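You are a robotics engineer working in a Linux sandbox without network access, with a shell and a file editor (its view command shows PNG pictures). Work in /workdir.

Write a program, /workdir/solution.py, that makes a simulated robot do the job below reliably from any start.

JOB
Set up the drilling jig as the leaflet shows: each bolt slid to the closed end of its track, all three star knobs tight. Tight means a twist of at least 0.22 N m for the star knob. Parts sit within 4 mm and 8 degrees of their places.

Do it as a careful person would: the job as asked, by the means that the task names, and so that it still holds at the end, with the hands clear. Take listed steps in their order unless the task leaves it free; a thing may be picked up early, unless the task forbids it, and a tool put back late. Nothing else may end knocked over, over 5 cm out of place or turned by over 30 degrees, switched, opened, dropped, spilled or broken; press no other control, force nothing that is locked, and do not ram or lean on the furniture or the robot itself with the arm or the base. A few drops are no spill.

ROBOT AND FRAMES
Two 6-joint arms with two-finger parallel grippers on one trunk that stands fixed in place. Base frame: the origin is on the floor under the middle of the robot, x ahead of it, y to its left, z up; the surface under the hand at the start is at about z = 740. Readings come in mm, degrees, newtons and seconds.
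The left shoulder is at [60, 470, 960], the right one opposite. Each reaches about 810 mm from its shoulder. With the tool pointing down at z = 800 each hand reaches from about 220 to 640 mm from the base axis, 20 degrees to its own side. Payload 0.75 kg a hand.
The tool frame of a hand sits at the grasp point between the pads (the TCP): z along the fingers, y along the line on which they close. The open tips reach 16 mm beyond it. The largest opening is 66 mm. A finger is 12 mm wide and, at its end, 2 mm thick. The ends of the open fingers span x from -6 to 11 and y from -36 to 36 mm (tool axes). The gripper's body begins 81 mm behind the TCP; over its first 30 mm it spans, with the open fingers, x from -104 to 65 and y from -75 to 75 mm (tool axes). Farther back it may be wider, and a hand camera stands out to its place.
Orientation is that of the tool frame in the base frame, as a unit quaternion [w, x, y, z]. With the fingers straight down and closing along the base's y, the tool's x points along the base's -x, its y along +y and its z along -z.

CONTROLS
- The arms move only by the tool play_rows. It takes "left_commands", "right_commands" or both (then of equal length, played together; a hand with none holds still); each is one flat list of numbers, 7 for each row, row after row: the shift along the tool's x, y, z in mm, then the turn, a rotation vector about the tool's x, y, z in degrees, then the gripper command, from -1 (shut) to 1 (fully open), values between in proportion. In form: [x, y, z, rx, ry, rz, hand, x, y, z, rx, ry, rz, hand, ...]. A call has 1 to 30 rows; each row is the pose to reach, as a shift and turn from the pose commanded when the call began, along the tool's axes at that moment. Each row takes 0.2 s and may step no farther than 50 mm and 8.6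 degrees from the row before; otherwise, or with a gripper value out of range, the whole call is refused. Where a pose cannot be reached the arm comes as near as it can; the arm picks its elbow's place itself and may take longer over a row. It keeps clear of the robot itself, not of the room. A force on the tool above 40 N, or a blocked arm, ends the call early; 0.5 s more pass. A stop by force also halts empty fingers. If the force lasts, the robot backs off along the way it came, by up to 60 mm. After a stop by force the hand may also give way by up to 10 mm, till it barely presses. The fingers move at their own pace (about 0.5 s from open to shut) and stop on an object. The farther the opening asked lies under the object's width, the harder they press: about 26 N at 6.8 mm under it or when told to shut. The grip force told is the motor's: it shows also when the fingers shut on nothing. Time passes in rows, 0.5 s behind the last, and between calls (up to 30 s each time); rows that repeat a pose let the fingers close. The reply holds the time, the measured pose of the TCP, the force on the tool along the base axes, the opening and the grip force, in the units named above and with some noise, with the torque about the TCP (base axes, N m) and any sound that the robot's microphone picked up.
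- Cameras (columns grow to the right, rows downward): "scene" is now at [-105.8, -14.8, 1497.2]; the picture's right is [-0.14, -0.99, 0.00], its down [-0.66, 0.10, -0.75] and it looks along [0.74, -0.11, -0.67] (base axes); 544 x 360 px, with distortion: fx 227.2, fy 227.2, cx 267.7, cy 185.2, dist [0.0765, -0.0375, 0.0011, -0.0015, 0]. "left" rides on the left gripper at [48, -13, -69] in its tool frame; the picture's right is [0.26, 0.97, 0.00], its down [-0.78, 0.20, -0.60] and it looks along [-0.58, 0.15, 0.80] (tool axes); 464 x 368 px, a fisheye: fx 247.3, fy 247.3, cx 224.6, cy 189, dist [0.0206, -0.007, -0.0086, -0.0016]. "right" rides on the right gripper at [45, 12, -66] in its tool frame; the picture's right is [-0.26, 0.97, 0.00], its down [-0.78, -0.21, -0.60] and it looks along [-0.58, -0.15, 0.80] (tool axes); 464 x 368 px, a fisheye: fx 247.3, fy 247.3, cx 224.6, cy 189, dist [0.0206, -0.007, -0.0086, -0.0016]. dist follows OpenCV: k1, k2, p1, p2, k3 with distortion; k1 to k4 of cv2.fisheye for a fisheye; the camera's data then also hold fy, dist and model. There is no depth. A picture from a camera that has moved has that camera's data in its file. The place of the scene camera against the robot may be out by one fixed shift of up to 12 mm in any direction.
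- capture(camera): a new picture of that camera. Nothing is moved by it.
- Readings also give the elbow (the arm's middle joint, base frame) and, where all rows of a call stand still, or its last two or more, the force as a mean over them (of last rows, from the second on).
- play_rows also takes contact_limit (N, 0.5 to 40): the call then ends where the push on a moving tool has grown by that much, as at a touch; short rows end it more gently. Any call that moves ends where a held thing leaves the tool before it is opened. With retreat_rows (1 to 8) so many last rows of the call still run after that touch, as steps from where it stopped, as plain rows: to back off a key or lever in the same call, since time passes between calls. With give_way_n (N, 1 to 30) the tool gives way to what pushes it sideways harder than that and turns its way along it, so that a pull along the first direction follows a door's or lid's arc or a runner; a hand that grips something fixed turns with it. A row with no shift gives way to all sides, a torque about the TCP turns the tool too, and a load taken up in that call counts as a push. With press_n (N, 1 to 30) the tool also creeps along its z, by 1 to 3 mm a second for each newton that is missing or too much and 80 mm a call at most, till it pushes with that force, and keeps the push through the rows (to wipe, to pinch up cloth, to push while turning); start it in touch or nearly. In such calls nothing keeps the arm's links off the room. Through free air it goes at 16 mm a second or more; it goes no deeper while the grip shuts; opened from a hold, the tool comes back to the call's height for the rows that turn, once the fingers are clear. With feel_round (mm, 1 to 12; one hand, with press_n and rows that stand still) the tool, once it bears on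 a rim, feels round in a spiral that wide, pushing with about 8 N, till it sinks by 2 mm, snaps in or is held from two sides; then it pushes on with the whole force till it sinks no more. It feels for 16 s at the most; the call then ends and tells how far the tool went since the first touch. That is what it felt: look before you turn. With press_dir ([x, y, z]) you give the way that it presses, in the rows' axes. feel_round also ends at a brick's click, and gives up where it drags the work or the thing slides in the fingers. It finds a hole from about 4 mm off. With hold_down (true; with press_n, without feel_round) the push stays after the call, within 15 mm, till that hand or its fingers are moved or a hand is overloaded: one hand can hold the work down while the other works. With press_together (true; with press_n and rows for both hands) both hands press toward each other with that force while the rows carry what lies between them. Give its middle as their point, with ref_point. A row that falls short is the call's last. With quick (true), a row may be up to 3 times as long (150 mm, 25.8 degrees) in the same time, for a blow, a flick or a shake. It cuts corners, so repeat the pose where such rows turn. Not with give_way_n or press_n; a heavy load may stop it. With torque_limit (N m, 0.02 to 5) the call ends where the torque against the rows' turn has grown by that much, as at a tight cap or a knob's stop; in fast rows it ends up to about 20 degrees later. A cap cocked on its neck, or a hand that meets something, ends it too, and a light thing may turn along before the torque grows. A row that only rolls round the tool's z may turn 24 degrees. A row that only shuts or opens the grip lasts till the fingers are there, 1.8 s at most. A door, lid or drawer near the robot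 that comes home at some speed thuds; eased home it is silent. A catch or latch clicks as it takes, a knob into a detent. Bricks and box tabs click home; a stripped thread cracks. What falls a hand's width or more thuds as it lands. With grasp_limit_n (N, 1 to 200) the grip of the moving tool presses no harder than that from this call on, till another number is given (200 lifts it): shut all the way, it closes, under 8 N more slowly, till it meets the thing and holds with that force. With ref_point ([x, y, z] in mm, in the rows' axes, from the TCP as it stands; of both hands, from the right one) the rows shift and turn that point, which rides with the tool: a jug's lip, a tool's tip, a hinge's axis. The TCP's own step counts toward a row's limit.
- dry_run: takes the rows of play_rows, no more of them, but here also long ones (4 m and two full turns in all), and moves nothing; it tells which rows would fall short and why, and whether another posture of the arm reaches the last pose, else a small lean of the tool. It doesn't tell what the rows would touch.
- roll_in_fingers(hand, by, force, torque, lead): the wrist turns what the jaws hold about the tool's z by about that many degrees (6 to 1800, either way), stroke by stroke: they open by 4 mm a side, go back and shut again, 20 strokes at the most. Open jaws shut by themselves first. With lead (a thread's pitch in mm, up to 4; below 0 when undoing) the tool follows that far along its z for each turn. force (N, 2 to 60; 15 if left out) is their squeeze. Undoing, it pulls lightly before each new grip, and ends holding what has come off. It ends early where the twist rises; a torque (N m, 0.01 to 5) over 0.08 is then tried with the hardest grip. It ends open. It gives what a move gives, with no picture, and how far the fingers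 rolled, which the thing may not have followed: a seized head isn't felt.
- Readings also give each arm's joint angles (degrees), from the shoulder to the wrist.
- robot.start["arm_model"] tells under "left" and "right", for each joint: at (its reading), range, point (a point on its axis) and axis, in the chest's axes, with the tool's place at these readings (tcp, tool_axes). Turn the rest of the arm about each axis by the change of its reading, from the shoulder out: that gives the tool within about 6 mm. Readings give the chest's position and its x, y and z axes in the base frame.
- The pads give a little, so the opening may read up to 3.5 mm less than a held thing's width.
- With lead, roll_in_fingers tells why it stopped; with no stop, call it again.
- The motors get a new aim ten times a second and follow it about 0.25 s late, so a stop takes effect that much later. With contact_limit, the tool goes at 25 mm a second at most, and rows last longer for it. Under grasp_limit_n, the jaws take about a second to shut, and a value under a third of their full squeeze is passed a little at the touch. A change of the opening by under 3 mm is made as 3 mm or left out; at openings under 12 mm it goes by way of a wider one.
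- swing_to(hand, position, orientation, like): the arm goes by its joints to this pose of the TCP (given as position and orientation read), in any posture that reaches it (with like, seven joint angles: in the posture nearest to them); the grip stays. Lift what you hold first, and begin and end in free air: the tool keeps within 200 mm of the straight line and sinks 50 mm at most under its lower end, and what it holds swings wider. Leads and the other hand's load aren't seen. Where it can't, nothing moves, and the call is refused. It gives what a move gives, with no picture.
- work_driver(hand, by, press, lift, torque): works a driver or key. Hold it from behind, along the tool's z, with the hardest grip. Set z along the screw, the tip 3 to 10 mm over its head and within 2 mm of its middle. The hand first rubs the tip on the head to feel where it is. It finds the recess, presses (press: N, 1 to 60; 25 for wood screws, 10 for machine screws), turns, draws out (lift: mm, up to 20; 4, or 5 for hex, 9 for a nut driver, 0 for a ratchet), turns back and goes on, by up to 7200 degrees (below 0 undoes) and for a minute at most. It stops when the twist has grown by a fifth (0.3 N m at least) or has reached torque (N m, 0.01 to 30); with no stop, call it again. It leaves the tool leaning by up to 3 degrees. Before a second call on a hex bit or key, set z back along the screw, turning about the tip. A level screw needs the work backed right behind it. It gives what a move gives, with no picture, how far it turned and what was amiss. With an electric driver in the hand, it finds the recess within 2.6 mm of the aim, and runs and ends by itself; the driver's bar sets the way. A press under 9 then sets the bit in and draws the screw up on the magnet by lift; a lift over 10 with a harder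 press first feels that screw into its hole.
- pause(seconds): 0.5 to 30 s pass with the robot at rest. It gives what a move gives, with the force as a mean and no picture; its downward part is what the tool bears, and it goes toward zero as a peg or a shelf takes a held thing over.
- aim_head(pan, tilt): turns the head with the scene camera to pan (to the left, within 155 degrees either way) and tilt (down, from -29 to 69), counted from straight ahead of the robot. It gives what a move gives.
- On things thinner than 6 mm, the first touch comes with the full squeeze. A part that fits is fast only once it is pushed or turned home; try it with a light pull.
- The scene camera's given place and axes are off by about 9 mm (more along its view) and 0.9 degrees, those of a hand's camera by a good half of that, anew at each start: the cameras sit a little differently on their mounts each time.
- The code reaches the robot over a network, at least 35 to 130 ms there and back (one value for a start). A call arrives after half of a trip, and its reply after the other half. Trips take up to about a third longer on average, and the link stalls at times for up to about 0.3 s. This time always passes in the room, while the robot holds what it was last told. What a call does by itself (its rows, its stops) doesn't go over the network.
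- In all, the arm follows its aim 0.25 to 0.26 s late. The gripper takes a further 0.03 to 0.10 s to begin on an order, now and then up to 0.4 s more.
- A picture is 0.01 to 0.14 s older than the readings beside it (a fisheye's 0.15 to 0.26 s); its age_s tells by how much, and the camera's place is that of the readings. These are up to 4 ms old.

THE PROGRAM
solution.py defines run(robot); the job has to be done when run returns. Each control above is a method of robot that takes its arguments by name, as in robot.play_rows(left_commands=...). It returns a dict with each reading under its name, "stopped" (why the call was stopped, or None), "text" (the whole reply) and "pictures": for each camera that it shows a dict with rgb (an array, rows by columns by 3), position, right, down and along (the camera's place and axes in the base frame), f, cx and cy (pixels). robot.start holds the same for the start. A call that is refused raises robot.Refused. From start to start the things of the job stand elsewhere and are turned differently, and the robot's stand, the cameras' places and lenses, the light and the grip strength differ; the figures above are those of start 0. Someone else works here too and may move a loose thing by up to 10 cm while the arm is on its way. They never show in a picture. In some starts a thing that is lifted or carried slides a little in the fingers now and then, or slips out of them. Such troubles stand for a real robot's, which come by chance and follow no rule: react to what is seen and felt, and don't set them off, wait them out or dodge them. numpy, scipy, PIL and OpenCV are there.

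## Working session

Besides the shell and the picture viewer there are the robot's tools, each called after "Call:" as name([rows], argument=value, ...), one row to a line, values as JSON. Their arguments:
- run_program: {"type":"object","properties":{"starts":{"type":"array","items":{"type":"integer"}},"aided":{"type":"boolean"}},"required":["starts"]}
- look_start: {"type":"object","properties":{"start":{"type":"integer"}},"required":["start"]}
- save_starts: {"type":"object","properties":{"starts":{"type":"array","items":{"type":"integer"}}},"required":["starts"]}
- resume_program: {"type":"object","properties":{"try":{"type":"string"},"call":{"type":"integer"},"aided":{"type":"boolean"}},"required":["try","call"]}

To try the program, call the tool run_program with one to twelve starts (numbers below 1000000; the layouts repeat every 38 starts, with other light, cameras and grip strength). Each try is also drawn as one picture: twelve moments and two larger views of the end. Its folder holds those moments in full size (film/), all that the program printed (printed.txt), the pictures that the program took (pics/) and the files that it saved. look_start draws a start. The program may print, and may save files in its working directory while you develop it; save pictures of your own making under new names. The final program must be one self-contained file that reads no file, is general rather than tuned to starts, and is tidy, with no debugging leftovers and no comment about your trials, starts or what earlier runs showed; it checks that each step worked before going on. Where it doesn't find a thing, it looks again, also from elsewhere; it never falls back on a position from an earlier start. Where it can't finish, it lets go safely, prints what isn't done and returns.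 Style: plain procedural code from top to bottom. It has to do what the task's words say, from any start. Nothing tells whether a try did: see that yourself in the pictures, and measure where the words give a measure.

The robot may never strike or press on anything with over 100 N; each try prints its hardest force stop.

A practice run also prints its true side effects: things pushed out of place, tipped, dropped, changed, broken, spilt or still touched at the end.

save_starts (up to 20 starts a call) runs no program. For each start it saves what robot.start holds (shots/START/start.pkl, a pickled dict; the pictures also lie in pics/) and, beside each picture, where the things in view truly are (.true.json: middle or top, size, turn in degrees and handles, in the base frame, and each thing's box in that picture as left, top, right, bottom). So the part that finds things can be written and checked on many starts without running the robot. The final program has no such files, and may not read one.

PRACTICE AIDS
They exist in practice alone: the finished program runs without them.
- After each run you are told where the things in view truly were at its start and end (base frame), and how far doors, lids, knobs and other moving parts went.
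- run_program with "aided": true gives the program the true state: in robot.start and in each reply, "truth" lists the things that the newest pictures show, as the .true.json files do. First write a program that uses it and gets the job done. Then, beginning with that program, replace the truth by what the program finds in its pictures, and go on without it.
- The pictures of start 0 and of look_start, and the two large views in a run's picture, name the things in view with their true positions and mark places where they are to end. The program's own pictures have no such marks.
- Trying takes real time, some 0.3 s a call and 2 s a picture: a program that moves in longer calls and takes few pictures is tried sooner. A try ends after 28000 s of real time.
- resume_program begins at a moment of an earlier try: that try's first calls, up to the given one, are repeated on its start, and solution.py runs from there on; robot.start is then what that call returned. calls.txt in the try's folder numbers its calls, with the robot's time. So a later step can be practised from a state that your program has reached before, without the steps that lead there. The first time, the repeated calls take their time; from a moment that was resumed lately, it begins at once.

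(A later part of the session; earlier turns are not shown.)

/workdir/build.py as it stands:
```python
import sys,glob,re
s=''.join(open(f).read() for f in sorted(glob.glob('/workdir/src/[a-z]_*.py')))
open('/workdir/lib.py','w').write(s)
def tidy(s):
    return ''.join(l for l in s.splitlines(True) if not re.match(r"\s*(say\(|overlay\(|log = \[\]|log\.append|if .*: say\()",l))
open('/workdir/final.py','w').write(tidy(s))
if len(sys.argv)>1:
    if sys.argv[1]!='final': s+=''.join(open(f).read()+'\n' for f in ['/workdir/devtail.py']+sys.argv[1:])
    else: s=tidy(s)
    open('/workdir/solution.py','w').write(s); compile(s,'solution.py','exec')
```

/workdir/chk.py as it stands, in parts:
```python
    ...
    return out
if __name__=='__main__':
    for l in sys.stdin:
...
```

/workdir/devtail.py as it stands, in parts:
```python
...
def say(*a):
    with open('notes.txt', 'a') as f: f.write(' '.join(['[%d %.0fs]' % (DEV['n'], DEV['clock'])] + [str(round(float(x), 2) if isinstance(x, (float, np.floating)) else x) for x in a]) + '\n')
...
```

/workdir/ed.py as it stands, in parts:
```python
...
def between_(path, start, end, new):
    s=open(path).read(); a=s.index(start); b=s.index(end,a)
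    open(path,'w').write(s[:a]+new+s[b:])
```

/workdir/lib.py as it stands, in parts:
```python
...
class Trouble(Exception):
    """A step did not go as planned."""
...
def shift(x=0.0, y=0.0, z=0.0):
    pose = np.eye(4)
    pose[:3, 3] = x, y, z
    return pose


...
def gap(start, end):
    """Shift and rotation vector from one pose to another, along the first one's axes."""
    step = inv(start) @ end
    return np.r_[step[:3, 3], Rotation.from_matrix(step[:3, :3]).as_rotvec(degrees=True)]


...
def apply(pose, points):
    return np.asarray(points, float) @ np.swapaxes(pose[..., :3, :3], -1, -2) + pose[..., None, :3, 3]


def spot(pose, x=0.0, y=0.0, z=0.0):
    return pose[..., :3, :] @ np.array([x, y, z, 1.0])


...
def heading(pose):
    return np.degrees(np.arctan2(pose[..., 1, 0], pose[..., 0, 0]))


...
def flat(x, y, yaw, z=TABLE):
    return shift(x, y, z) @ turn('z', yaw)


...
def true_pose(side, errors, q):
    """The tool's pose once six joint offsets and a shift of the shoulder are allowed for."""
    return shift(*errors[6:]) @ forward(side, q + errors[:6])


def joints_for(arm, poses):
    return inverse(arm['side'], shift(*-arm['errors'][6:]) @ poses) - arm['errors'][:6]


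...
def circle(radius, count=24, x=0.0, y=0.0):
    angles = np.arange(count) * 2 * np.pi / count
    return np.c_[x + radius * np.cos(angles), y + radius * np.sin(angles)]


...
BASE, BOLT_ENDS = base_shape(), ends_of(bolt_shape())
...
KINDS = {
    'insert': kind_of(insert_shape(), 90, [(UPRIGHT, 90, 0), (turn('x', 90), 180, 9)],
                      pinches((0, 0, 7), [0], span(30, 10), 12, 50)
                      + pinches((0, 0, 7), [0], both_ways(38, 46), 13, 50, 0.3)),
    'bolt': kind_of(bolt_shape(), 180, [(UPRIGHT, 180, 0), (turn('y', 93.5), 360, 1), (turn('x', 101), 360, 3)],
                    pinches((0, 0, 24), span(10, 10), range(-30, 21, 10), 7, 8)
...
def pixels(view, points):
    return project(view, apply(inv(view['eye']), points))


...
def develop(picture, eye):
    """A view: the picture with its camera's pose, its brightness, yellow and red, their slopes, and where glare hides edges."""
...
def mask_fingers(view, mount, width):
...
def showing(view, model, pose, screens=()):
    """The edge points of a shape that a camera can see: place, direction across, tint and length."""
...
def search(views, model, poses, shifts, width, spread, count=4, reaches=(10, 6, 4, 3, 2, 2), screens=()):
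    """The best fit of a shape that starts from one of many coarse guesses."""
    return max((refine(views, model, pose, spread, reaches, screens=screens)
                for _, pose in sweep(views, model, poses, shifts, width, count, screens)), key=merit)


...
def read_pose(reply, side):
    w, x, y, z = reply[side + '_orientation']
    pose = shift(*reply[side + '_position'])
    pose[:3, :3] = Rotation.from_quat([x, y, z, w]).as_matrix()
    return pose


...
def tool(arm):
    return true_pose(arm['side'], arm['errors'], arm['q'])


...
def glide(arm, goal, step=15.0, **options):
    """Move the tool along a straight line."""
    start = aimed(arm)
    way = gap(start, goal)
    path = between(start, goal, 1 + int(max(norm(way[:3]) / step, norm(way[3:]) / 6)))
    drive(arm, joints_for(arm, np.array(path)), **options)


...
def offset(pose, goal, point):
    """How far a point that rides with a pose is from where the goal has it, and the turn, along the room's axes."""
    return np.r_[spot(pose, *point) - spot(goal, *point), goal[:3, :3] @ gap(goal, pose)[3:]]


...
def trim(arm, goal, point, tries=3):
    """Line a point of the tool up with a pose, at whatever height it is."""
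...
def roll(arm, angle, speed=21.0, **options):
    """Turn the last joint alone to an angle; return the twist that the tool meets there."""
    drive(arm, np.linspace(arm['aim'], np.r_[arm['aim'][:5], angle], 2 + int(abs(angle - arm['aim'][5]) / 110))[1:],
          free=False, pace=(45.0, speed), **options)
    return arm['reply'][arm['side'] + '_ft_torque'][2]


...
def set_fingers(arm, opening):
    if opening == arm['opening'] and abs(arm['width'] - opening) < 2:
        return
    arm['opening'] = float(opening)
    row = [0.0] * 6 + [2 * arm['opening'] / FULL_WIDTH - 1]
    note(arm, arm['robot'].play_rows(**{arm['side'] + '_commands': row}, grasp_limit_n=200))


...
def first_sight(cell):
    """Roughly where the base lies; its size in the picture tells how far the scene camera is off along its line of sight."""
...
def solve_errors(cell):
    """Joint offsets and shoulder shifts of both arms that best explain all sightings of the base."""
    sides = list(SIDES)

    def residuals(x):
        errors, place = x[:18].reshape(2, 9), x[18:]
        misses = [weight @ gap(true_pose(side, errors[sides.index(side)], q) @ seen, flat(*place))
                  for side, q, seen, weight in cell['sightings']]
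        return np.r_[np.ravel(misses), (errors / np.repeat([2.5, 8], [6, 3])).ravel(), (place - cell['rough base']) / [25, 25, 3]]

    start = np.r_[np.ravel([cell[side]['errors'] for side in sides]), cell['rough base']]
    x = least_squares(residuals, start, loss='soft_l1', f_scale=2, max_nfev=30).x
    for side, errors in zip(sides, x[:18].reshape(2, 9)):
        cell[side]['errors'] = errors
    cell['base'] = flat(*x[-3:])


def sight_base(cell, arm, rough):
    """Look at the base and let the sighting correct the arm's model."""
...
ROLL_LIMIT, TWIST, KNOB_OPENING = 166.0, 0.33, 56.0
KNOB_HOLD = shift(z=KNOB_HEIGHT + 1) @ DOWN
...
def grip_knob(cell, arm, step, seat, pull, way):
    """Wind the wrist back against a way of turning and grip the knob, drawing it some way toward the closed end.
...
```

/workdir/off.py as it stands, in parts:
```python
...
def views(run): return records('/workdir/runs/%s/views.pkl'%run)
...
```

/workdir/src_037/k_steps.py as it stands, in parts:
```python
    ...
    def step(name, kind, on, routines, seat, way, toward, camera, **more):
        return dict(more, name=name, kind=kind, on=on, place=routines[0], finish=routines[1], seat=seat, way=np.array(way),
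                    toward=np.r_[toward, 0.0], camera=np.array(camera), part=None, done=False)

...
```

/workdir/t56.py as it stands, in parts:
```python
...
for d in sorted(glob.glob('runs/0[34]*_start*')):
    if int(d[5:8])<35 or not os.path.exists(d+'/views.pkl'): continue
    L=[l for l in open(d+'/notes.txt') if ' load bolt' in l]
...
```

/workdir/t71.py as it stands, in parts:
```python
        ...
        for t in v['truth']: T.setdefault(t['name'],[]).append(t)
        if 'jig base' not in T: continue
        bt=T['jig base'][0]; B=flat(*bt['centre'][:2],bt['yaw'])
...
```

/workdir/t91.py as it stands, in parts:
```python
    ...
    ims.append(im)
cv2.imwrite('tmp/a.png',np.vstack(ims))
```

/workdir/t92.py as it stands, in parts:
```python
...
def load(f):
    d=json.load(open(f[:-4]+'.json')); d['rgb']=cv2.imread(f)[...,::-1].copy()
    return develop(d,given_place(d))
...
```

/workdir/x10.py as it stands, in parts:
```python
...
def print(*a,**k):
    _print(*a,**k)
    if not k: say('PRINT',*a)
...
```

```bash
cd /workdir && cat > t94.py <<'EOF'
import glob,re
for run in sorted(glob.glob('runs/04[468]_*')):
    cur=None; out={}
    for l in open(run+'/notes.txt'):
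        m=re.search(r'STEP (.*)',l)
        if m: cur=m[1]
        m=re.search(r'stroke .* to go (\S+)',l)
        if m: out.setdefault(cur,[]).append('%.0f'%float(m[1]))
        m=re.search(r' tight (\S+)',l)
        if m: out.setdefault(cur,[]).append('T%.1f'%float(m[1]))
    print(run[5:],' | '.join(' '.join(v) for v in out.values()))
EOF
python t94.py
```

```text
044_start115 1 0 0 -0 -0 0 -0 T-0.1 | -0 -0 0 -0 2 2 1 0 T0.3 | 1 1 1 -0 -0 2 2 2 T1.9
044_start116 0 -0 0 1 1 0 -0 T0.3 | -0 -0 -0 0 -0 -0 -0 T-0.2 | 3 1 0 0 1 1 0 T0.3
044_start120 0 -0 0 0 -0 0 0 0 T-0.1 | -1 -1 -1 -0 -0 -1 -1 T-0.4 | 1 2 2 1 1 1 1 T0.6
044_start123 -0 -0 1 1 2 1 1 T-0.3 | -1 -2 -1 -1 -2 -2 -2 -1 T-0.6 | -0 -0 -0 -0 1 -0 -0 T-0.2
044_start124 -0 -0 -0 -1 -0 -0 0 T-0.6 | -1 -2 -1 -2 -1 -2 -1 -1 T-0.5 | -1 0 -0 -0 -0 0 1 1 T0.6
044_start125 0 0 -0 -0 -0 0 -0 T-0.4 | -0 -0 0 1 1 1 1 T1.3 | 0 -0 -0 0 -1 -1 -1 T0.1
044_start130 -0 -1 0 1 0 0 -0 T-0.7 | -1 -0 0 -0 -0 -1 -1 0 T-0.1 | 2 1 1 2 2 3 6 T3.8 4 T2.5
044_start133 -0 1 0 0 1 0 1 T0.9 | -0 -0 -0 -1 -0 -0 -0 T-0.2 | 0 1 0 1 1 1 2 T0.1
044_start135 -0 0 1 0 0 1 1 T0.8 | 0 -0 0 0 -0 -0 -0 T0.0 | 1 1 1 2 1 1 1 T0.8
044_start138 -1 -0 0 -0 -0 -0 0 T-0.4 | -1 -1 -1 -1 -0 -0 -0 -0 T-0.1 | -0 -1 -0 -0 -0 0 0 1 T1.1
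044_start139 0 1 -0 1 -0 0 1 -0 T-0.2 | -1 -0 -0 -0 -0 -0 0 T-0.1 | 1 1 1 1 1 1 3 T0.9
044_start141 -0 -0 0 -0 0 -0 -1 T-0.3 | -1 -1 -1 -1 -1 -1 -1 -0 T-0.4 | -0 0 0 -1 -1 -1 -1 -1 T-0.3
046_start1002 2 0 0 1 0 0 2 T0.3 | 1 2 1 1 1 1 1 T0.8 | 0 0 1 0 1 1 0 T0.1
046_start1007 0 1 0 2 0 1 1 T0.1 | 0 1 1 0 1 1 1 T0.7 | 0 0 0 1 0 1 1 T0.8
046_start1008 -0 1 1 1 0 1 0 T0.5 | 0 0 -0 -0 -0 -0 0 T-0.7 | -0 1 1 1 1 0 0 T0.4
046_start1011 1 -0 -0 1 -0 0 0 -0 T-0.4 | -0 0 0 -0 -0 -0 0 T-0.4 | 0 1 1 1 1 1 1 T0.5
046_start2000 -0 -0 -0 0 0 0 -0 T-0.3 | 0 -0 -1 -0 -0 0 -0 1 T0.6 | -0 -0 -0 -0 0 0 0 1 T1.5
046_start2001 0 -0 -0 -0 -0 0 0 T0.1 | 0 0 0 -0 -0 -0 -0 T-0.1 | 1 1 0 0 0 2 2 T1.1
046_start2002 -1 -0 -0 -0 1 1 -1 T-0.9 | -1 -1 -0 -0 -0 -0 -0 T-0.2 | -0 -0 -0 -0 -0 -0 -0 -0 T-0.3
046_start2003 -0 -1 -0 -0 -0 -1 -1 T-0.7 | -1 -0 -1 -1 -1 -1 -1 -0 T-0.3 | -0 -0 0 0 1 1 0 -0 T-0.1
046_start2004 0 0 0 1 2 1 1 0 T0.2 | 0 0 0 0 -0 0 -0 T-0.4 | 0 0 2 0 0 0 1 T-0.0
046_start2005 -0 -0 0 0 -0 0 0 T-0.2 | -1 -1 -1 -2 -1 -1 -1 -1 T-0.3 | 0 -0 0 2 3 2 3 2 T1.5
046_start2006 0 0 1 -0 0 0 2 T0.2 | 0 -0 -0 0 0 -0 0 T1.8 | 0 1 0 1 1 1 2 0 T0.2
046_start2007 -2 -0 -0 -0 -0 -0 -0 T-0.2 | -1 -1 -1 -1 -1 -1 -1 T-0.3 | 1 2 0 0 2 0 1 -0 T-0.1
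048_start1011 -0 -0 -0 -0 -0 -0 -1 -0 T-0.4 | -0 -0 -0 -0 0 -0 -0 T-0.6 | 0 3 3 1 0 1 1 T0.5
048_start2008 2 1 2 2 2 1 1 T1.6 | -0 -0 -0 -0 -0 -0 -0 T-0.6 | 1 1 1 1 1 2 2 T1.5
048_start2009 -0 -0 2 1 0 -0 -0 -0 T-0.4 | -1 -0 -0 -0 -0 -0 -0 -0 T0.2 | -0 -0 -0 -0 -0 -0 0 -0 T-0.5
048_start2010 -1 -0 -0 -0 0 -0 0 T-0.2 | -1 0 -0 -0 -0 -0 -0 0 T0.1 | -0 -0 -1 -1 -0 -0 -0 -0 T-0.3
048_start2011 -1 -0 -0 1 0 1 1 -0 T-0.2 | -1 -1 -1 -2 -1 -1 -1 T-1.0 | -0 -0 0 -0 1 0 1 T0.3
048_start2012 2 2 1 1 0 1 2 T1.0 | -1 -0 -0 -0 -0 -0 -0 T-0.5 | 0 1 1 0 0 1 0 T-0.1
048_start2013 -0 -0 -0 0 0 -0 -0 T-0.9 | -0 -1 -0 -0 -1 -0 -0 T-0.3 | -0 0 -0 6 8 9 13 T5.8 6 T4.7 4 T4.1 6 T4.8 4 T2.9
048_start2014 0 -0 -0 -0 -0 -0 -0 T-0.2 | -1 -2 -2 -1 -1 -1 -1 T-0.6 | 1 1 1 1 0 0 1 T0.6
048_start2015 -0 -0 -0 -0 0 -0 -1 T-0.5 | 0 -0 -0 0 -0 -0 0 -0 T0.3 | 0 0 0 1 1 1 1 T0.4
048_start2016 -0 -0 -0 0 -0 -0 0 T-0.2 | 1 1 0 0 0 0 1 T0.5 | 2 1 1 1 0 2 5 T4.6 4 T1.4
048_start3005 -0 -0 -0 -0 0 -0 -0 T0.2 | -1 -1 -1 -1 -1 -1 -1 T-0.6 | -0 1 1 1 1 0 1 T0.4
048_start3008 -1 0 1 0 1 0 0 -0 T-0.1 | -0 -0 -0 -0 -0 -0 -0 T-0.1 | 0 2 1 2 1 1 1 T0.9
```

```bash
cd /workdir && cat > t95.py <<'EOF'
import glob,re,pickle,numpy as np
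from lib import *
def loadall(f):
    out=[]
    with open(f,'rb') as h:
        try:
            while True: out.append(pickle.load(h))
        except EOFError: pass
    return out
rows=[]
for run in sorted(glob.glob('runs/04[468]_*')):
    log={n:(name,k,r) for n,name,k,r in loadall(run+'/log.pkl')}
    fits=loadall(run+'/fits.pkl'); cur=None; ev=[]
    for l in open(run+'/notes.txt'):
        m=re.search(r'STEP (.*)',l)
        if m: cur=m[1]
        if cur!='the third knob': continue
        n=int(l[1:].split()[0])
        m=re.search(r'hold \[(.*)\] pull (\S+)',l)
        if m:
            name,k,r=log[n]; side='left' if 'left_commands' in k else 'right'
            base=[p for c,kind,p in fits if kind=='base' and c<=n][-1]
            T=read_pose(r,side); ev.append(['h',float(m[2]),abs(T[:3,1]@base[:3,0]),n])
        m=re.search(r'stroke (\S+) .* to go (\S+)',l)
        if m: ev[-1]+= [float(m[2]),float(m[1])]
        m=re.search(r' tight (\S+)',l)
        if m: ev.append(['T',0,0,n,float(m[1])])
    for a,b in zip(ev,ev[1:]):
        if a[0]=='h' and len(a)>4 and len(b)>4 and a[1]>1.9: rows.append((round(a[2],2),a[1],a[4],b[4],a[5],run[5:],a[3]))
for r in sorted(rows): print(*r)
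EOF
python t95.py
```

```text
0.13 3.5 5.67 4.85 -2.52 048_start2013 1070
0.18 3.5 5.78 3.78 119.91 044_start130 737
0.19 2.35 1.65 2.89 140.76 044_start130 720
0.19 3.5 2.89 5.78 140.76 044_start130 728
0.2 2.17 1.47 1.79 140.45 044_start130 703
0.2 2.23 1.53 1.27 140.32 044_start130 687
0.2 3.5 13.0 5.76 127.84 048_start2013 951
0.21 2.49 1.79 1.65 140.7 044_start130 712
0.21 3.5 3.97 4.07 2.28 048_start2013 994
0.21 3.5 4.12 2.94 -5.27 048_start2013 1091
0.22 2.2 1.5 2.04 140.46 048_start2008 952
0.23 2.19 1.49 1.24 140.33 048_start2008 937
0.24 1.94 1.24 1.5 140.67 048_start2008 945
0.25 1.97 1.27 1.47 140.42 044_start130 695
0.25 3.5 6.02 4.73 9.24 048_start2013 973
0.26 3.5 9.05 13.0 140.55 048_start2013 942
0.27 2.07 1.37 1.49 140.49 048_start2008 929
0.28 3.5 8.05 9.05 140.36 048_start2013 935
0.29 1.96 1.26 0.95 140.66 048_start3005 705
0.29 2.74 2.04 1.47 -55.59 048_start2008 961
0.29 3.5 3.76 2.52 7.15 044_start130 759
0.29 3.5 5.6 8.05 140.38 048_start2013 926
0.39 2.09 1.39 0.89 140.23 048_start2012 809
0.4 1.93 1.23 1.2 140.47 046_start1008 822
0.42 2.24 1.54 0.09 -47.1 044_start133 767
0.44 1.93 1.23 0.9 140.14 044_start120 697
0.44 2.3 1.6 0.59 140.26 048_start3008 741
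0.44 2.47 1.77 0.94 140.42 044_start120 681
0.45 3.11 2.41 1.77 140.35 044_start120 672
0.46 2.4 1.7 0.94 140.32 044_start135 736
0.47 2.57 1.87 0.6 140.19 048_start3008 723
0.48 2.04 1.34 1.2 140.8 044_start115 659
0.48 2.37 1.67 0.01 140.34 046_start2007 763
0.5 2.12 1.42 0.9 -16.45 048_start3008 766
0.5 2.58 1.88 0.24 140.04 046_start2007 739
0.5 3.5 3.11 1.87 140.41 046_start2005 726
0.52 3.21 2.51 2.12 140.17 046_start2005 744
0.53 2.7 2.0 3.11 140.46 046_start2005 717
0.54 2.57 1.87 2.51 140.73 046_start2005 735
0.54 2.82 2.12 1.47 -143.96 046_start2005 753
0.62 3.5 2.93 2.74 140.42 048_start1011 795
0.65 3.44 2.74 0.74 140.4 048_start1011 804
0.66 2.15 1.45 0.6 140.59 046_start1011 1822
0.71 2.19 1.49 0.17 140.56 046_start1002 725
0.73 2.08 1.38 0.37 138.64 048_start2015 777
0.77 2.49 1.79 1.88 -137.32 044_start115 716
0.79 2.21 1.51 1.79 140.14 044_start115 708
0.81 2.86 2.16 1.51 140.93 044_start115 700
0.83 2.43 1.73 0.4 140.09 046_start2004 776
0.83 2.62 1.92 5.31 140.31 048_start2016 803
0.85 1.91 1.21 0.58 46.03 048_start2014 742
0.85 2.14 1.44 2.13 140.07 046_start2006 800
0.88 2.02 1.32 0.64 140.87 048_start2014 711
0.89 2.51 1.81 1.15 43.2 046_start2001 791
0.91 2.53 1.83 1.81 140.81 046_start2001 783
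0.92 2.83 2.13 0.49 139.78 046_start2006 808
0.93 3.5 5.31 4.58 99.71 048_start2016 812
0.95 3.25 2.55 0.9 42.52 044_start139 847
0.95 3.5 3.95 1.38 36.14 048_start2016 834
0.99 3.5 2.91 0.71 140.43 044_start116 811
1.0 2.04 1.34 0.76 140.44 046_start2001 742
1.0 2.28 1.58 0.58 140.3 048_start2016 760
```

```bash
cd /workdir && cat > e49.py <<'EOF'
from ed import *
between_('src/j_fitting.py', 'def grip_knob', 'def hand_over_knob', '''def grip_knob(cell, arm, step, seat, pull, way):
    """Wind the wrist back against a way of turning and grip the knob; return the twist that the free wrist shows.

    The closing jaws draw the knob some way toward the closed end; for a long pull they have to close along the track.
    """
    pose = step['part']['pose']
    holds = flat(*spot(pose, z=30)[:2], heading(pose), seat[2, 3] + 1) @ KINDS['knob']['twins'] @ KNOB_HOLD
    angles, along = joints_for(arm, holds)[:, 5], holds[:, :3, 1] @ cell['base'][:3, :3] @ step['toward']
    first = np.where(np.abs(angles) < ROLL_LIMIT, 150 * (pull > 2) * (np.abs(along) > 0.8) - way * angles, -999).argmax()
    hold, idle = holds[first] @ shift(y=pull * along[first]), abs(roll(arm, angles[first]))
    for limit in (4, 7, 8):
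        if norm(offset(tool(arm), hold, (0, 0, 8)) * [1, 1, 1, 2, 2, 0]) > limit:
            glide(arm, hold, step=6, rest=1)
    trim(arm, hold, (0, 0, 8), 2)
    say('  hold', offset(tool(arm), hold, (0, 0, 8)), 'pull', pull, 'idle', idle, 'along', along[first])
    set_fingers(arm, 0)
    if arm['width'] < 30:
        raise Trouble(f"{step['name']} is not between the fingers")
    return idle


''')
EOF
python e49.py; python build.py; cat > t96.py <<'EOF'
import sys,pickle,numpy as np,cv2
from lib import *
import lib
lib.say=lambda *a:None
np.set_printoptions(precision=1, suppress=True, linewidth=200)
def loadall(f,upto):
    out=[]
    with open(f,'rb') as h:
        try:
            while True:
                v=pickle.load(h)
                if v['n']>upto: break
                out.append(v)
        except EOFError: pass
    return out
def redo(v):
    w=develop(v,v['eye']); w.update({k:v[k] for k in v if k not in w})
    if v['side']!='scene' and v.get('mount') is not None: mask_fingers(w,v['mount'],v['width'])
    return w
if __name__=='__main__':
    run='runs/'+sys.argv[1]; V=loadall(run+'/views.pkl',int(sys.argv[2]))
    ims=[]
    _s=lib.search
    def S(*a,**k):
        r=_s(*a,**k); lib.LAST=r; return r
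    lib.search=S
    for v in V:
        if v['side']=='scene':
            if np.allclose(0,0):
                class R:
                    def capture(s,camera): return None
                w=redo(v); lib.look_over=lambda cell:w
                cell={'left':{'side':'left','errors':np.zeros(9)},'right':{'side':'right','errors':np.zeros(9)}}
                before=lib.first_sight(cell); cell.update({'base': before, 'rough base': np.r_[before[:2, 3], heading(before)], 'sightings': []})
                print('scene',v['n'],spot(before),round(heading(before)),[t['centre']+[t['yaw']] for t in v['truth'] if t['name']=='jig base'])
            continue
        if v.get('mount') is None: continue
        arm=cell[v['side']]; w=redo(v); w['tool']=true_pose(v['side'],arm['errors'],v['q']); w['eye']=w['tool']@v['mount']
        lib.snap=lambda arm:w
        b=cell['base']; ok=lib.sight_base(cell,arm,sum(s[0]==v['side'] for s in cell['sightings'])<2); f=lib.LAST
        print(v['n'],v['side'],ok,round(f['match'],2),gap(b,f['pose']),arm['errors'],spot(v['mount']))
        im=v['rgb'][...,::-1].copy()
        for u,x in pixels(w,apply(f['pose'],showing(w,BASE,f['pose'])[0])): cv2.circle(im,(int(u+.5),int(x+.5)),1,(0,0,255),-1)
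        im=cv2.resize(im[::-1,::-1],None,fx=.75,fy=.75,interpolation=cv2.INTER_AREA).copy(); cv2.putText(im,'%d %.2f'%(v['n'],f['match']),(2,14),0,.5,(0,255,0)); ims.append(im)
    while len(ims)%5: ims.append(ims[0]*0)
    cv2.imwrite('tmp/a.png',np.vstack([np.hstack(ims[k:k+5]) for k in range(0,min(len(ims),20),5)]))
EOF
python t96.py 048_start2013 85
```

```text
scene 6 [528.7 -47.9 740. ] 171 [[509.0, -36.0, 753.0, 171.0]]
8 left True 0.73 [  23.7  -14.6   -3.3    3.4    0.5 -178.9] [-0.1  0.3 -0.7  1.1 -0.9  0.7  1.1 -1.3 -1.1] [ 50.6 -10.1 -66.3]
11 left True 0.76 [   1.5    2.7    0.2   -0.1    0.6 -179.7] [  2.9  -8.9  14.2  -2.   -6.4   5.9   9.9 -25.5   1.9] [ 50.6 -10.1 -66.3]
13 left False 0.27 [15.7 14.6 -5.3 -0.4  1.4 -5.1] [  2.9  -8.9  14.2  -2.   -6.4   5.9   9.9 -25.5   1.9] [ 50.6 -10.1 -66.3]
15 left True 0.71 [ -3.2 -22.3  19.9  -2.4   0.6  -6.2] [  0.6  -1.4   4.5   4.6  -0.3 -13.7   6.9 -34.9   6.1] [ 50.6 -10.1 -66.3]
18 left False 0.05 [ -8.3 -12.7  -1.1  -0.1   0.7   2.7] [  0.6  -1.4   4.5   4.6  -0.3 -13.7   6.9 -34.9   6.1] [ 50.6 -10.1 -66.3]
21 left False 0.08 [ 7.9 16.3  3.8 -1.  -0.6  3.5] [  0.6  -1.4   4.5   4.6  -0.3 -13.7   6.9 -34.9   6.1] [ 50.6 -10.1 -66.3]
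23 left False 0.1 [-13.5  14.3  14.7   0.6  -0.2   4.1] [  0.6  -1.4   4.5   4.6  -0.3 -13.7   6.9 -34.9   6.1] [ 50.6 -10.1 -66.3]
scene 28 [530.6 -46.8 740. ] 171 [[509.0, -36.0, 753.0, 171.0]]
30 left True 0.72 [  25.6  -13.3   -2.8    3.4    0.7 -179. ] [ 0.   0.3 -0.7  1.2 -0.9  0.7  1.2 -1.3 -1. ] [ 50.7 -10.  -66.5]
33 left True 0.79 [   2.     2.7    0.7   -0.2    1.  -179.5] [  2.4  -3.8   8.2   0.7  -5.    3.8   4.2 -18.6   8.9] [ 50.7 -10.  -66.5]
36 left False 0.32 [-25.5  20.   14.3   1.3  -0.2  -3.6] [  2.4  -3.8   8.2   0.7  -5.    3.8   4.2 -18.6   8.9] [ 50.7 -10.  -66.5]
38 left True 0.71 [  6.2 -13.6   3.4   0.4   0.3  -4.1] [  2.7  -3.8   8.    1.   -5.2   3.7   4.2 -18.6   8.9] [ 50.7 -10.  -66.5]
41 left True 0.81 [  1.8 -35.8   3.2  -1.3   1.5   1.4] [  2.   -0.5   1.9   2.   -1.9  -3.9   1.2 -20.2   7. ] [ 50.7 -10.  -66.5]
45 right True 0.78 [-20.6 -15.4  -1.8  -0.8   1.7 171.5] [ -5.4   0.2  -1.3   4.   -5.1 101.5  -7.3   8.1   1.9] [ 46.2  13.  -72.8]
47 right False 0.11 [ 61.4 -20.1  40.6  -2.   -6.9  -5.4] [ -5.4   0.2  -1.3   4.   -5.1 101.5  -7.3   8.1   1.9] [ 46.2  13.  -72.8]
49 right False 0.07 [ -50.1   68.3   16.     0.3   -5.3 -177. ] [ -5.4   0.2  -1.3   4.   -5.1 101.5  -7.3   8.1   1.9] [ 46.2  13.  -72.8]
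51 right False 0.17 [-42.6 -56.9 -14.2   1.1  -1.6   4.8] [ -5.4   0.2  -1.3   4.   -5.1 101.5  -7.3   8.1   1.9] [ 46.2  13.  -72.8]
53 right False 0.12 [ -66.5   34.8  -39.5    3.9    4.2 -173.7] [ -5.4   0.2  -1.3   4.   -5.1 101.5  -7.3   8.1   1.9] [ 46.2  13.  -72.8]
56 right False 0.09 [-22.6  42.7  19.6   3.4   4.2  -6.6] [ -5.4   0.2  -1.3   4.   -5.1 101.5  -7.3   8.1   1.9] [ 46.2  13.  -72.8]
59 right False 0.11 [ 44.6 -41.8   5.   -0.3  -2.   -2. ] [ -5.4   0.2  -1.3   4.   -5.1 101.5  -7.3   8.1   1.9] [ 46.2  13.  -72.8]
scene 64 [526.6 -49.3 740. ] 171 [[509.0, -36.0, 753.0, 171.0]]
66 left True 0.74 [ 22.  -16.1  -3.4   0.4  -2.    1.1] [-0.2  0.3 -0.7  1.1 -0.8  0.7  1.  -1.4 -0.9] [ 50.6 -10.1 -66.3]
69 left True 0.8 [-2.2 -3.   0.8 -0.5 -0.1  0.5] [-0.4  1.1 -1.   1.4 -1.5 -0.2  0.9 -1.2  3.9] [ 50.6 -10.1 -66.3]
72 left True 0.75 [-0.7  3.2  0.3  0.5  0.  -0.2] [-0.4  1.6 -1.5  1.6 -1.3 -0.3  0.9 -1.1  6.1] [ 50.6 -10.1 -66.3]
75 left True 0.81 [-0.2 -2.8 -1.3 -0.1  0.2  0.3] [-0.4  0.8 -0.7  1.3 -1.3 -0.   1.  -1.3  3.4] [ 50.6 -10.1 -66.3]
78 right True 0.77 [ 4.7  4.6 -2.2  1.2  0.6 -0.4] [-0.5 -0.1 -0.1  1.5 -0.3 -0.9  1.  -1.9 -0.5] [ 46.2  13.  -72.7]
80 right True 0.76 [-1.  -1.6  0.7 -0.3 -0.3  0.1] [-0.6 -0.4  0.3  1.4 -0.4 -1.2  1.  -0.4 -0.8] [ 46.2  13.  -72.7]
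82 right True 0.8 [-1.2 -2.2  2.7 -0.5  0.4  0.2] [-0.8  0.1 -0.1  1.6 -0.3 -1.8  0.8  0.1  0.9] [ 46.2  13.  -72.7]
84 right True 0.79 [ 1.7 -0.3 -1.7  0.1 -0.4 -0.1] [-0.9  0.  -0.1  1.6 -0.3 -1.9  0.8  0.3  0. ] [ 46.2  13.  -72.7]
```

View /workdir/tmp/a.png

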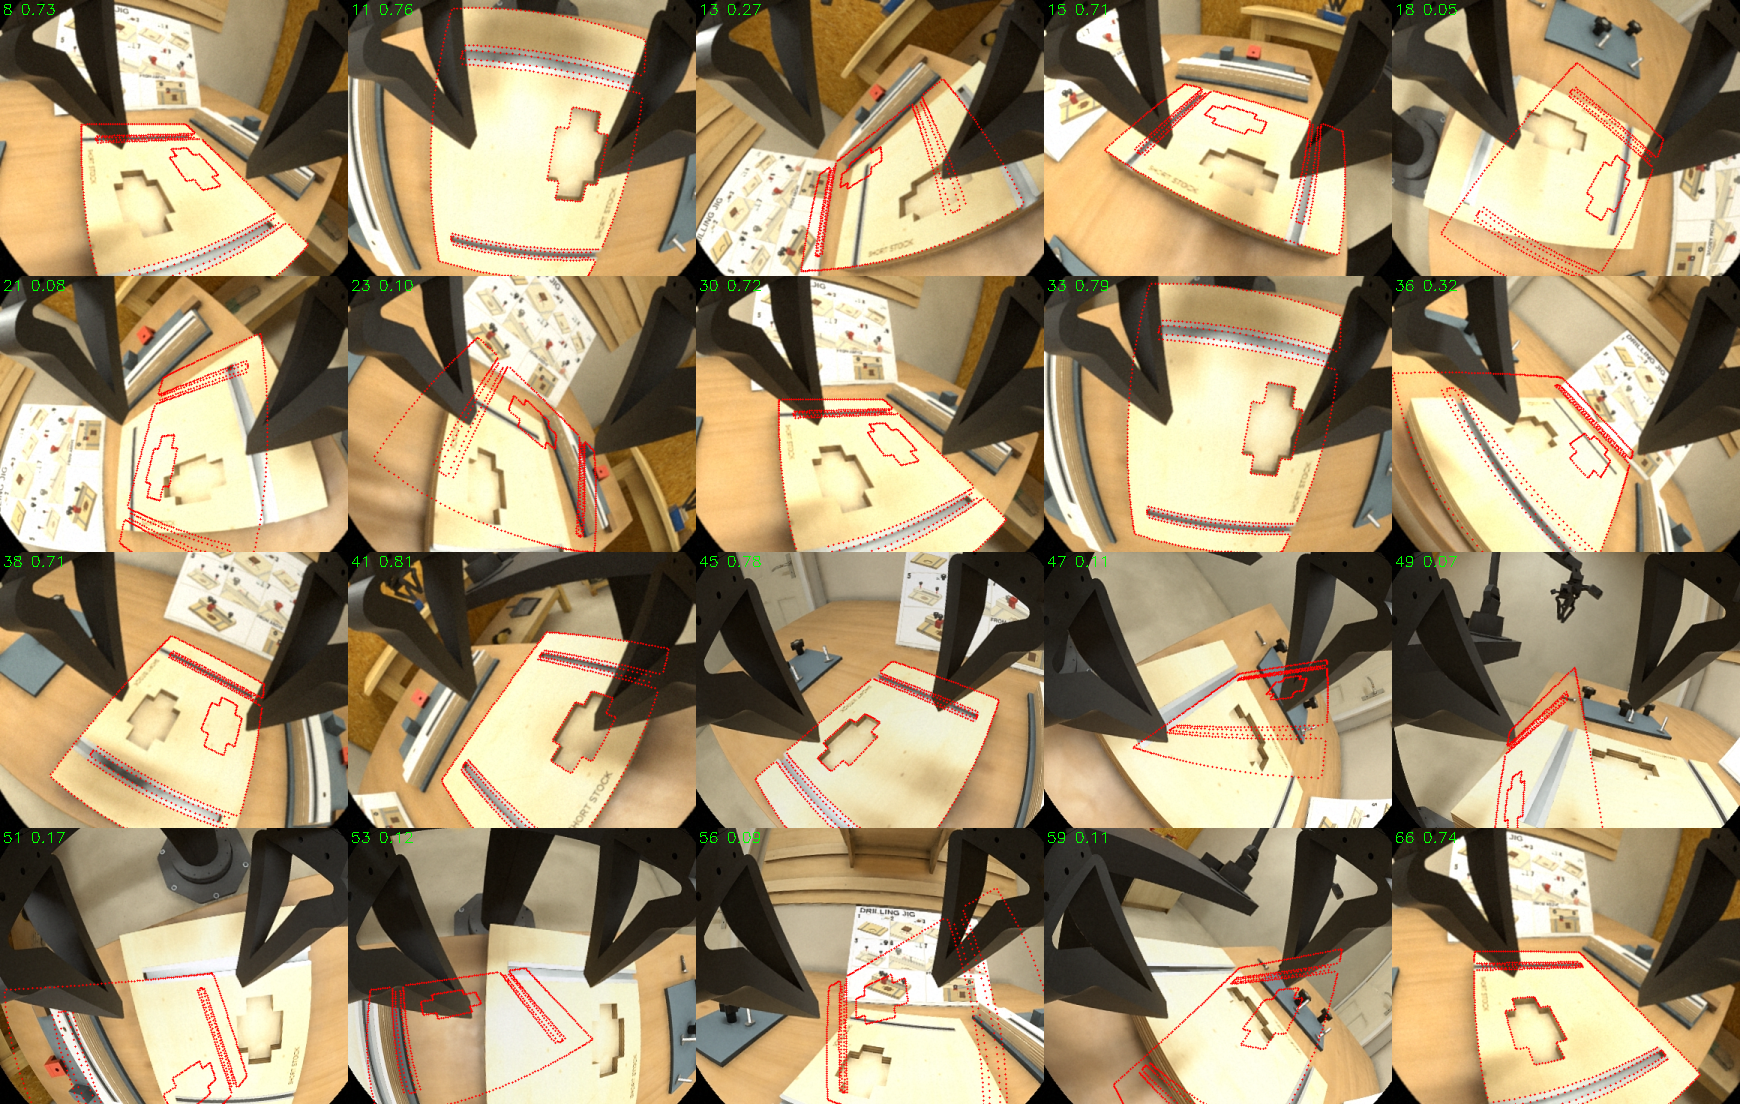

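```bash
cd /workdir && cat src/b_models.py | sed -n 1,188p; sed -n 1,40p src/b_parts.py
```

```text
# ---------------------------------------------------------------- shapes
# A shape is a set of points on edges. Each has the edge's direction, the side on which the colour
# named by its tint lies, and the normals of the two faces that meet there (zero for a plain line).
# Convex bodies tell what is hidden and where there is no room.

BRIGHT, DARK, ANY = (1, 0, 0), (-1, 0, 0), (0, 0, 0)
WOOD, YELLOW, SLATE, PAPER, RED = (0.5, 1.2, 0), (0.15, 1.5, 0), (-0.4, -1, 0), (0.5, -1, 0), (0, 0, 1.2)


def line(start, end, inward, tint, count, faces=((0, 0, 0), (0, 0, 0))):
    start, end = np.array(start, float), np.array(end, float)
    return [np.r_[start + (end - start) * (k + 0.5) / count, (end - start) / count, inward, tint, np.ravel(faces)]
            for k in range(count)]


def circle(radius, count=24, x=0.0, y=0.0):
    angles = np.arange(count) * 2 * np.pi / count
    return np.c_[x + radius * np.cos(angles), y + radius * np.sin(angles)]


def rectangle(x0, x1, y0, y1):
    return np.array([[x0, y0], [x1, y0], [x1, y1], [x0, y1]], float)


def outward(outline):
    sides = np.roll(outline, -1, 0) - outline
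    return unit(np.c_[sides[:, 1], -sides[:, 0], np.zeros(len(outline))])


def ring(outline, z, tint):
    """A painted outline, counter-clockwise, with the tint inside."""
    return [row for a, b, normal in zip(outline, np.roll(outline, -1, 0), outward(outline))
            for row in line([*a, z], [*b, z], -normal, tint, int(np.ceil(norm(b - a) / 3)))]


def prism(outline, z0, z1, tint, spacing, rims=(-1, 1)):
    """The edges of a counter-clockwise outline drawn out along z; rims names the ends that show."""
    rows, normals = [], outward(outline)
    for k, (a, b) in enumerate(zip(outline, np.roll(outline, -1, 0))):
        for end in rims:
            z, faces = z1 if end > 0 else z0, np.array([normals[k], end * UP])
            rows += line([*a, z], [*b, z], -faces.sum(0), tint, int(np.ceil(norm(b - a) / spacing)), faces)
        faces = normals[[k - 1, k]]
        rows += line([*a, z0], [*a, z1], -faces.sum(0), tint, int(np.ceil((z1 - z0) / spacing)), faces)
    return rows


def stack(outline, *heights):
    return np.concatenate([np.c_[outline, np.full(len(outline), z)] for z in heights])


def box(x0, x1, y0, y1, z0, z1):
    return stack(rectangle(x0, x1, y0, y1), z0, z1)


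def convex(points, tint, spacing):
    """The edges of the convex body around some points."""
    hull, rows = ConvexHull(points), []
    for k, (corners, neighbours) in enumerate(zip(hull.simplices, hull.neighbors)):
        for opposite, other in enumerate(neighbours):
            faces = hull.equations[[k, other], :3]
            if other > k and faces[0] @ faces[1] < 0.9999:
                a, b = points[np.delete(corners, opposite)]
                rows += line(a, b, -faces.sum(0), tint, int(np.ceil(norm(b - a) / spacing)), faces)
    return rows


def shape(rows, bodies=(), creases=0.0, frame=np.eye(4)):
    rows = np.array(rows).reshape(-1, 6, 3)
    turned, bodies = rows @ frame[:3, :3].T, [apply(frame, body) for body in bodies]
    return {'at': turned[:, 0] + frame[:3, 3], 'along': turned[:, 1], 'inward': unit(turned[:, 2]),
            'tint': rows[:, 3], 'faces': turned[:, 4:], 'creases': creases, 'bodies': bodies,
            'solids': [np.unique(ConvexHull(body).equations.round(5) + 0.0, axis=0) for body in bodies]}


def joined(first, second):
    return {key: np.r_[value, second[key]] if isinstance(value, np.ndarray) else value + second[key] for key, value in first.items()}


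BASE_TOP, TRACK_X, TRACK_END, TRACK_DEPTH = 26.0, 100.0, 78.0, 8.0
POCKET, POCKET_HALF, POCKET_DEPTH = (19.7, -42.3), 25.4, 10.3
FENCE_TOP, FLANGE_TOP, FENCE_TRACK, FENCE_END, FENCE_HOLE = 32.0, 18.0, -25.2, -50.0, 20.6
BOLT_LENGTH, KNOB_HEIGHT, STOP_PLATE, INSERT_THICK, BOARD_TOP = 40.0, 37.0, 18.0, 10.3, 9.0
BOLT_Y, THIRD_BOLT_X = TRACK_END - 10.5, FENCE_END + 10.5
SEATS = {'fence': shift(0, BOLT_Y - FENCE_HOLE, BASE_TOP)}
SEATS['stop'] = SEATS['fence'] @ shift(THIRD_BOLT_X, FENCE_TRACK, FENCE_TOP)


def base_shape():
    """The plywood base: x along its length, y toward the closed ends of the tracks."""
    (px, py), half, notch, gate, top = POCKET, POCKET_HALF, 44.8, 13.9, BASE_TOP
    rows = line([-150, 100, top], [150, 100, top], [0, -1, 0], BRIGHT, 75)
    for a, b in ((-150, -112), (-88, 88), (112, 150)):
        rows += line([a, -100, top], [b, -100, top], [0, 1, 0], BRIGHT, (b - a) // 4)
    for s in (-1, 1):
        rows += line([s * 150, -100, top], [s * 150, 100, top], [-s, 0, 0], BRIGHT, 50)
        rows += line([s * TRACK_X - 4.3, TRACK_END, top], [s * TRACK_X + 4.3, TRACK_END, top], [0, 1, 0], BRIGHT, 4)
        rows += line([px - half, py + s * half, top], [px + half, py + s * half, top], [0, s, 0], BRIGHT, 16)
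        rows += line([px + s * notch, py - gate, top], [px + s * notch, py + gate, top], [s, 0, 0], BRIGHT, 10)
        for k in (-1, 1):
            x = k * TRACK_X
            rows += line([x + s * 9.5, -98, top], [x + s * 9.5, TRACK_END, top], [s, 0, 0], YELLOW, 45)
            rows += line([x + s * 4.3, -90, top], [x + s * 4.3, TRACK_END, top], [s, 0, 0], ANY, 30)
            corner = [px + s * half, py + k * gate, top]
            rows += line(corner, [px + s * half, py + k * half, top], [s, 0, 0], BRIGHT, 4)
            rows += line(corner, [px + s * notch, py + k * gate, top], [0, k, 0], BRIGHT, 6)
    return shape(rows, [box(-150, 150, -100, 100, 0, top)])


def fence_shape(frame=np.eye(4)):
    """The fence: x toward the open end of its track, y toward the flange."""
    front, wall, back, top, low = -40.5, -10.0, 40.5, FENCE_TOP, FLANGE_TOP
    rows = line([-150, front, top], [150, front, top], [0, 1, 0], BRIGHT, 75)
    rows += line([-150, wall, top], [150, wall, top], [0, -1, 0], BRIGHT, 75)
    rows += line([-150, wall, low], [150, wall, low], [0, 1, 0], BRIGHT, 75)
    rows += line([-150, back, low], [150, back, low], [0, -1, 0], BRIGHT, 75)
    rows += line([-150, front, top], [-150, wall, top], [1, 0, 0], BRIGHT, 10)
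    rows += line([FENCE_END, FENCE_TRACK - 4.3, top], [FENCE_END, FENCE_TRACK + 4.3, top], [-1, 0, 0], BRIGHT, 4)
    for s in (-1, 1):
        rows += line([s * 150, wall, low], [s * 150, back, low], [-s, 0, 0], BRIGHT, 15)
        rows += line([150, FENCE_TRACK + s * 9.5, top], [150, FENCE_TRACK + s * 15.2, top], [-1, 0, 0], BRIGHT, 3)
        rows += line([FENCE_END, FENCE_TRACK + s * 9.5, top], [148, FENCE_TRACK + s * 9.5, top], [0, s, 0], WOOD, 50)
        rows += line([FENCE_END, FENCE_TRACK + s * 4.3, top], [140, FENCE_TRACK + s * 4.3, top], [0, s, 0], ANY, 30)
        rows += ring(circle(4.7, 16, s * TRACK_X, FENCE_HOLE), low, DARK)
    return shape(rows, [box(-150, 150, wall - 1, back, 0, low), box(-150, 150, front, wall, 0, top)], frame=frame)


def bolt_shape():
    """A bolt that stands on its head, which is longest along y."""
    head = np.r_[box(-6, 6, -7, 7, 0, 4.6), box(-3.5, 3.5, -11, 11, 0.6, 3.6)]
    shank = np.r_[stack(circle(4, 16), 3.6, BOLT_LENGTH - 1.2), stack(circle(2.8, 16), BOLT_LENGTH)]
    return shape(convex(head, ANY, 1.5) + convex(shank, ANY, 1.5), [head, shank], 0.3)


def ends_of(model):
    """The edges of a shape that run across its z."""
    keep = np.abs(unit(model['along'])[:, 2]) < 0.5
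    return {key: value[keep] if isinstance(value, np.ndarray) else value for key, value in model.items()}


def knob_shape():
    """A star knob on its hub, with a lobe along x."""
    star = circle(1, 60) * (17.15 + 2.7 * np.cos(np.arange(60) * np.pi / 5))[:, None]
    hub, neck = circle(9.8, 20), 22.2
    rows = prism(star, neck, KNOB_HEIGHT, DARK, 2.5) + prism(hub, 0, neck, DARK, 2.5, (-1,))
    rows += ring(circle(7.3), KNOB_HEIGHT, BRIGHT)
    lobes = [star[np.r_[k - 3:k + 4, k - 33:k - 26]] for k in (0, 10, 20)]
    bodies = [stack(outline, neck, KNOB_HEIGHT) for outline in lobes + [star[5::10]]]
    return shape(rows, [stack(hub, 0, neck + 1)] + bodies, 0.15)


def stop_shape():
    """The stop, from the middle of its hole's lower end; its leg hangs down on the -y side."""
    profile = np.array([[16, 0], [16, STOP_PLATE], [-29.3, STOP_PLATE], [-29.3, -30], [-15.4, -30], [-15.4, 0]])
    frame = turn('z', 90) @ turn('x', 90)
    rows = prism(profile, -18, 18, RED, 2.5)
    for z in (0, STOP_PLATE):
        rows += [np.r_[np.reshape(row[:9], (3, 3)).dot(frame[:3, :3]).ravel(), row[9:]] for row in ring(circle(4.6, 16), z, DARK)]
    return shape(rows, [box(-29.3, 16, 0, STOP_PLATE, -18, 18), box(-29.3, -15.4, -30, STOP_PLATE, -18, 18)], 0.3, frame)


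def insert_shape():
    body = box(-25, 25, -25, 25, 0, INSERT_THICK)
    return shape(convex(body, ANY, 2.5), [body], 0.6)


def board_shape(half_x, half_y, *blocks):
    body = box(-half_x, half_x, -half_y, half_y, 0, BOARD_TOP)
    return shape(convex(body, SLATE, 5), [body, *blocks])


def leaflet_shape():
    sheet = np.array([[-210, -96, 2], [210, -96, 2], [210, 38, 265], [-210, 38, 265]])
    rows = [row for a, b in zip(sheet, np.roll(sheet, -1, 0)) for row in line(a, b, sheet.mean(0) - (a + b) / 2, PAPER, 60)]
    return dict(shape(rows), bodies=[box(-220, 220, z / 2 - 125, 100, 0, z) for z in range(30, 300, 40)])


def finger_shape(width, frame):
    """The outline of the two fingers near their tips, in the given frame."""
    rows = []
    for s in (-1, 1):
        y = s * width / 2
        rows += line([-1, y + s * 0.13, 14.7], [-24.6, y + s * 6.65, -50.7], [1, 0, 0], DARK, 30)
        rows += line([0.5, y, 16], [8.5, y, 16], [0, 0, -1], DARK, 8)
        rows += line([9.7, y + s * 1.57, 15], [15.8, y + s * 15.2, -15.7], [-1, 0, -1], DARK, 20)
    return shape(rows, frame=frame)


# ---------------------------------------------------------------- the gripper and the parts

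FULL_WIDTH, PAD_X = 66.0, 3.5
BASE, BOLT_ENDS = base_shape(), ends_of(bolt_shape())
FIXTURES = {'knob board': board_shape(70, 110), 'fence board': board_shape(100, 155, box(26, 78, 52, 86, 0, 43)),
            'leaflet': leaflet_shape()}


def gripper_outline():
    """Points on the outside of the shut gripper: x, y, z, the way it opens, and how coarse the points are there."""
    sections = ((16, -1.5, 9, 2.5), (11, -3, 10, 4.5), (6, -5, 11, 7), (0, -7, 12.5, 10), (-8, -9, 14, 13),
                (-18, -12, 16, 18), (-30, -17, 20, 30), (-42, -22, 24, 40))
    fingers = [(x, s * y, z, s, z < 0) for z, back, front, thick in sections for x in (back, (back + front) / 2, front)
               for y in (0, thick) for s in (-1, 1) if y or x != (back + front) / 2]
    body = np.r_[lattice([35, 58], [-28, 0, 28], [-56]), lattice([-100, -60, -20, 20, 60], span(70, 35), [-76])]
    return np.r_[np.array(fingers, float), np.c_[body, np.zeros(len(body)), np.full(len(body), 2)]]


GRIPPER = gripper_outline()


def gripper_points(width):
    return GRIPPER[:, :3] + np.multiply.outer(width, np.outer(GRIPPER[:, 3], [0, 0.5, 0]))


def pinches(point, azimuths, pitches, depth, width, cost=0.0):
    """Grips on a point of a part, which lies between the fingers at that depth along the tool's z.

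    A grip with a cost serves only to move or turn the part, not to fit it.
    """
    return [(shift(*point) @ turn('z', azimuth) @ turn('y', pitch) @ DOWN @ shift(-PAD_X, 0, -depth), width, cost)
            for azimuth in azimuths for pitch in pitches]


def grounded(corners, way):
    """The pose of a part that is turned in some way and touches the ground, with its middle over the origin."""
    return shift(*-spot(way, *(corners.min(0) + corners.max(0)) / 2)[:2], -apply(way, corners)[:, 2].min()) @ way


def kind_of(model, symmetry, rests, grips):
```

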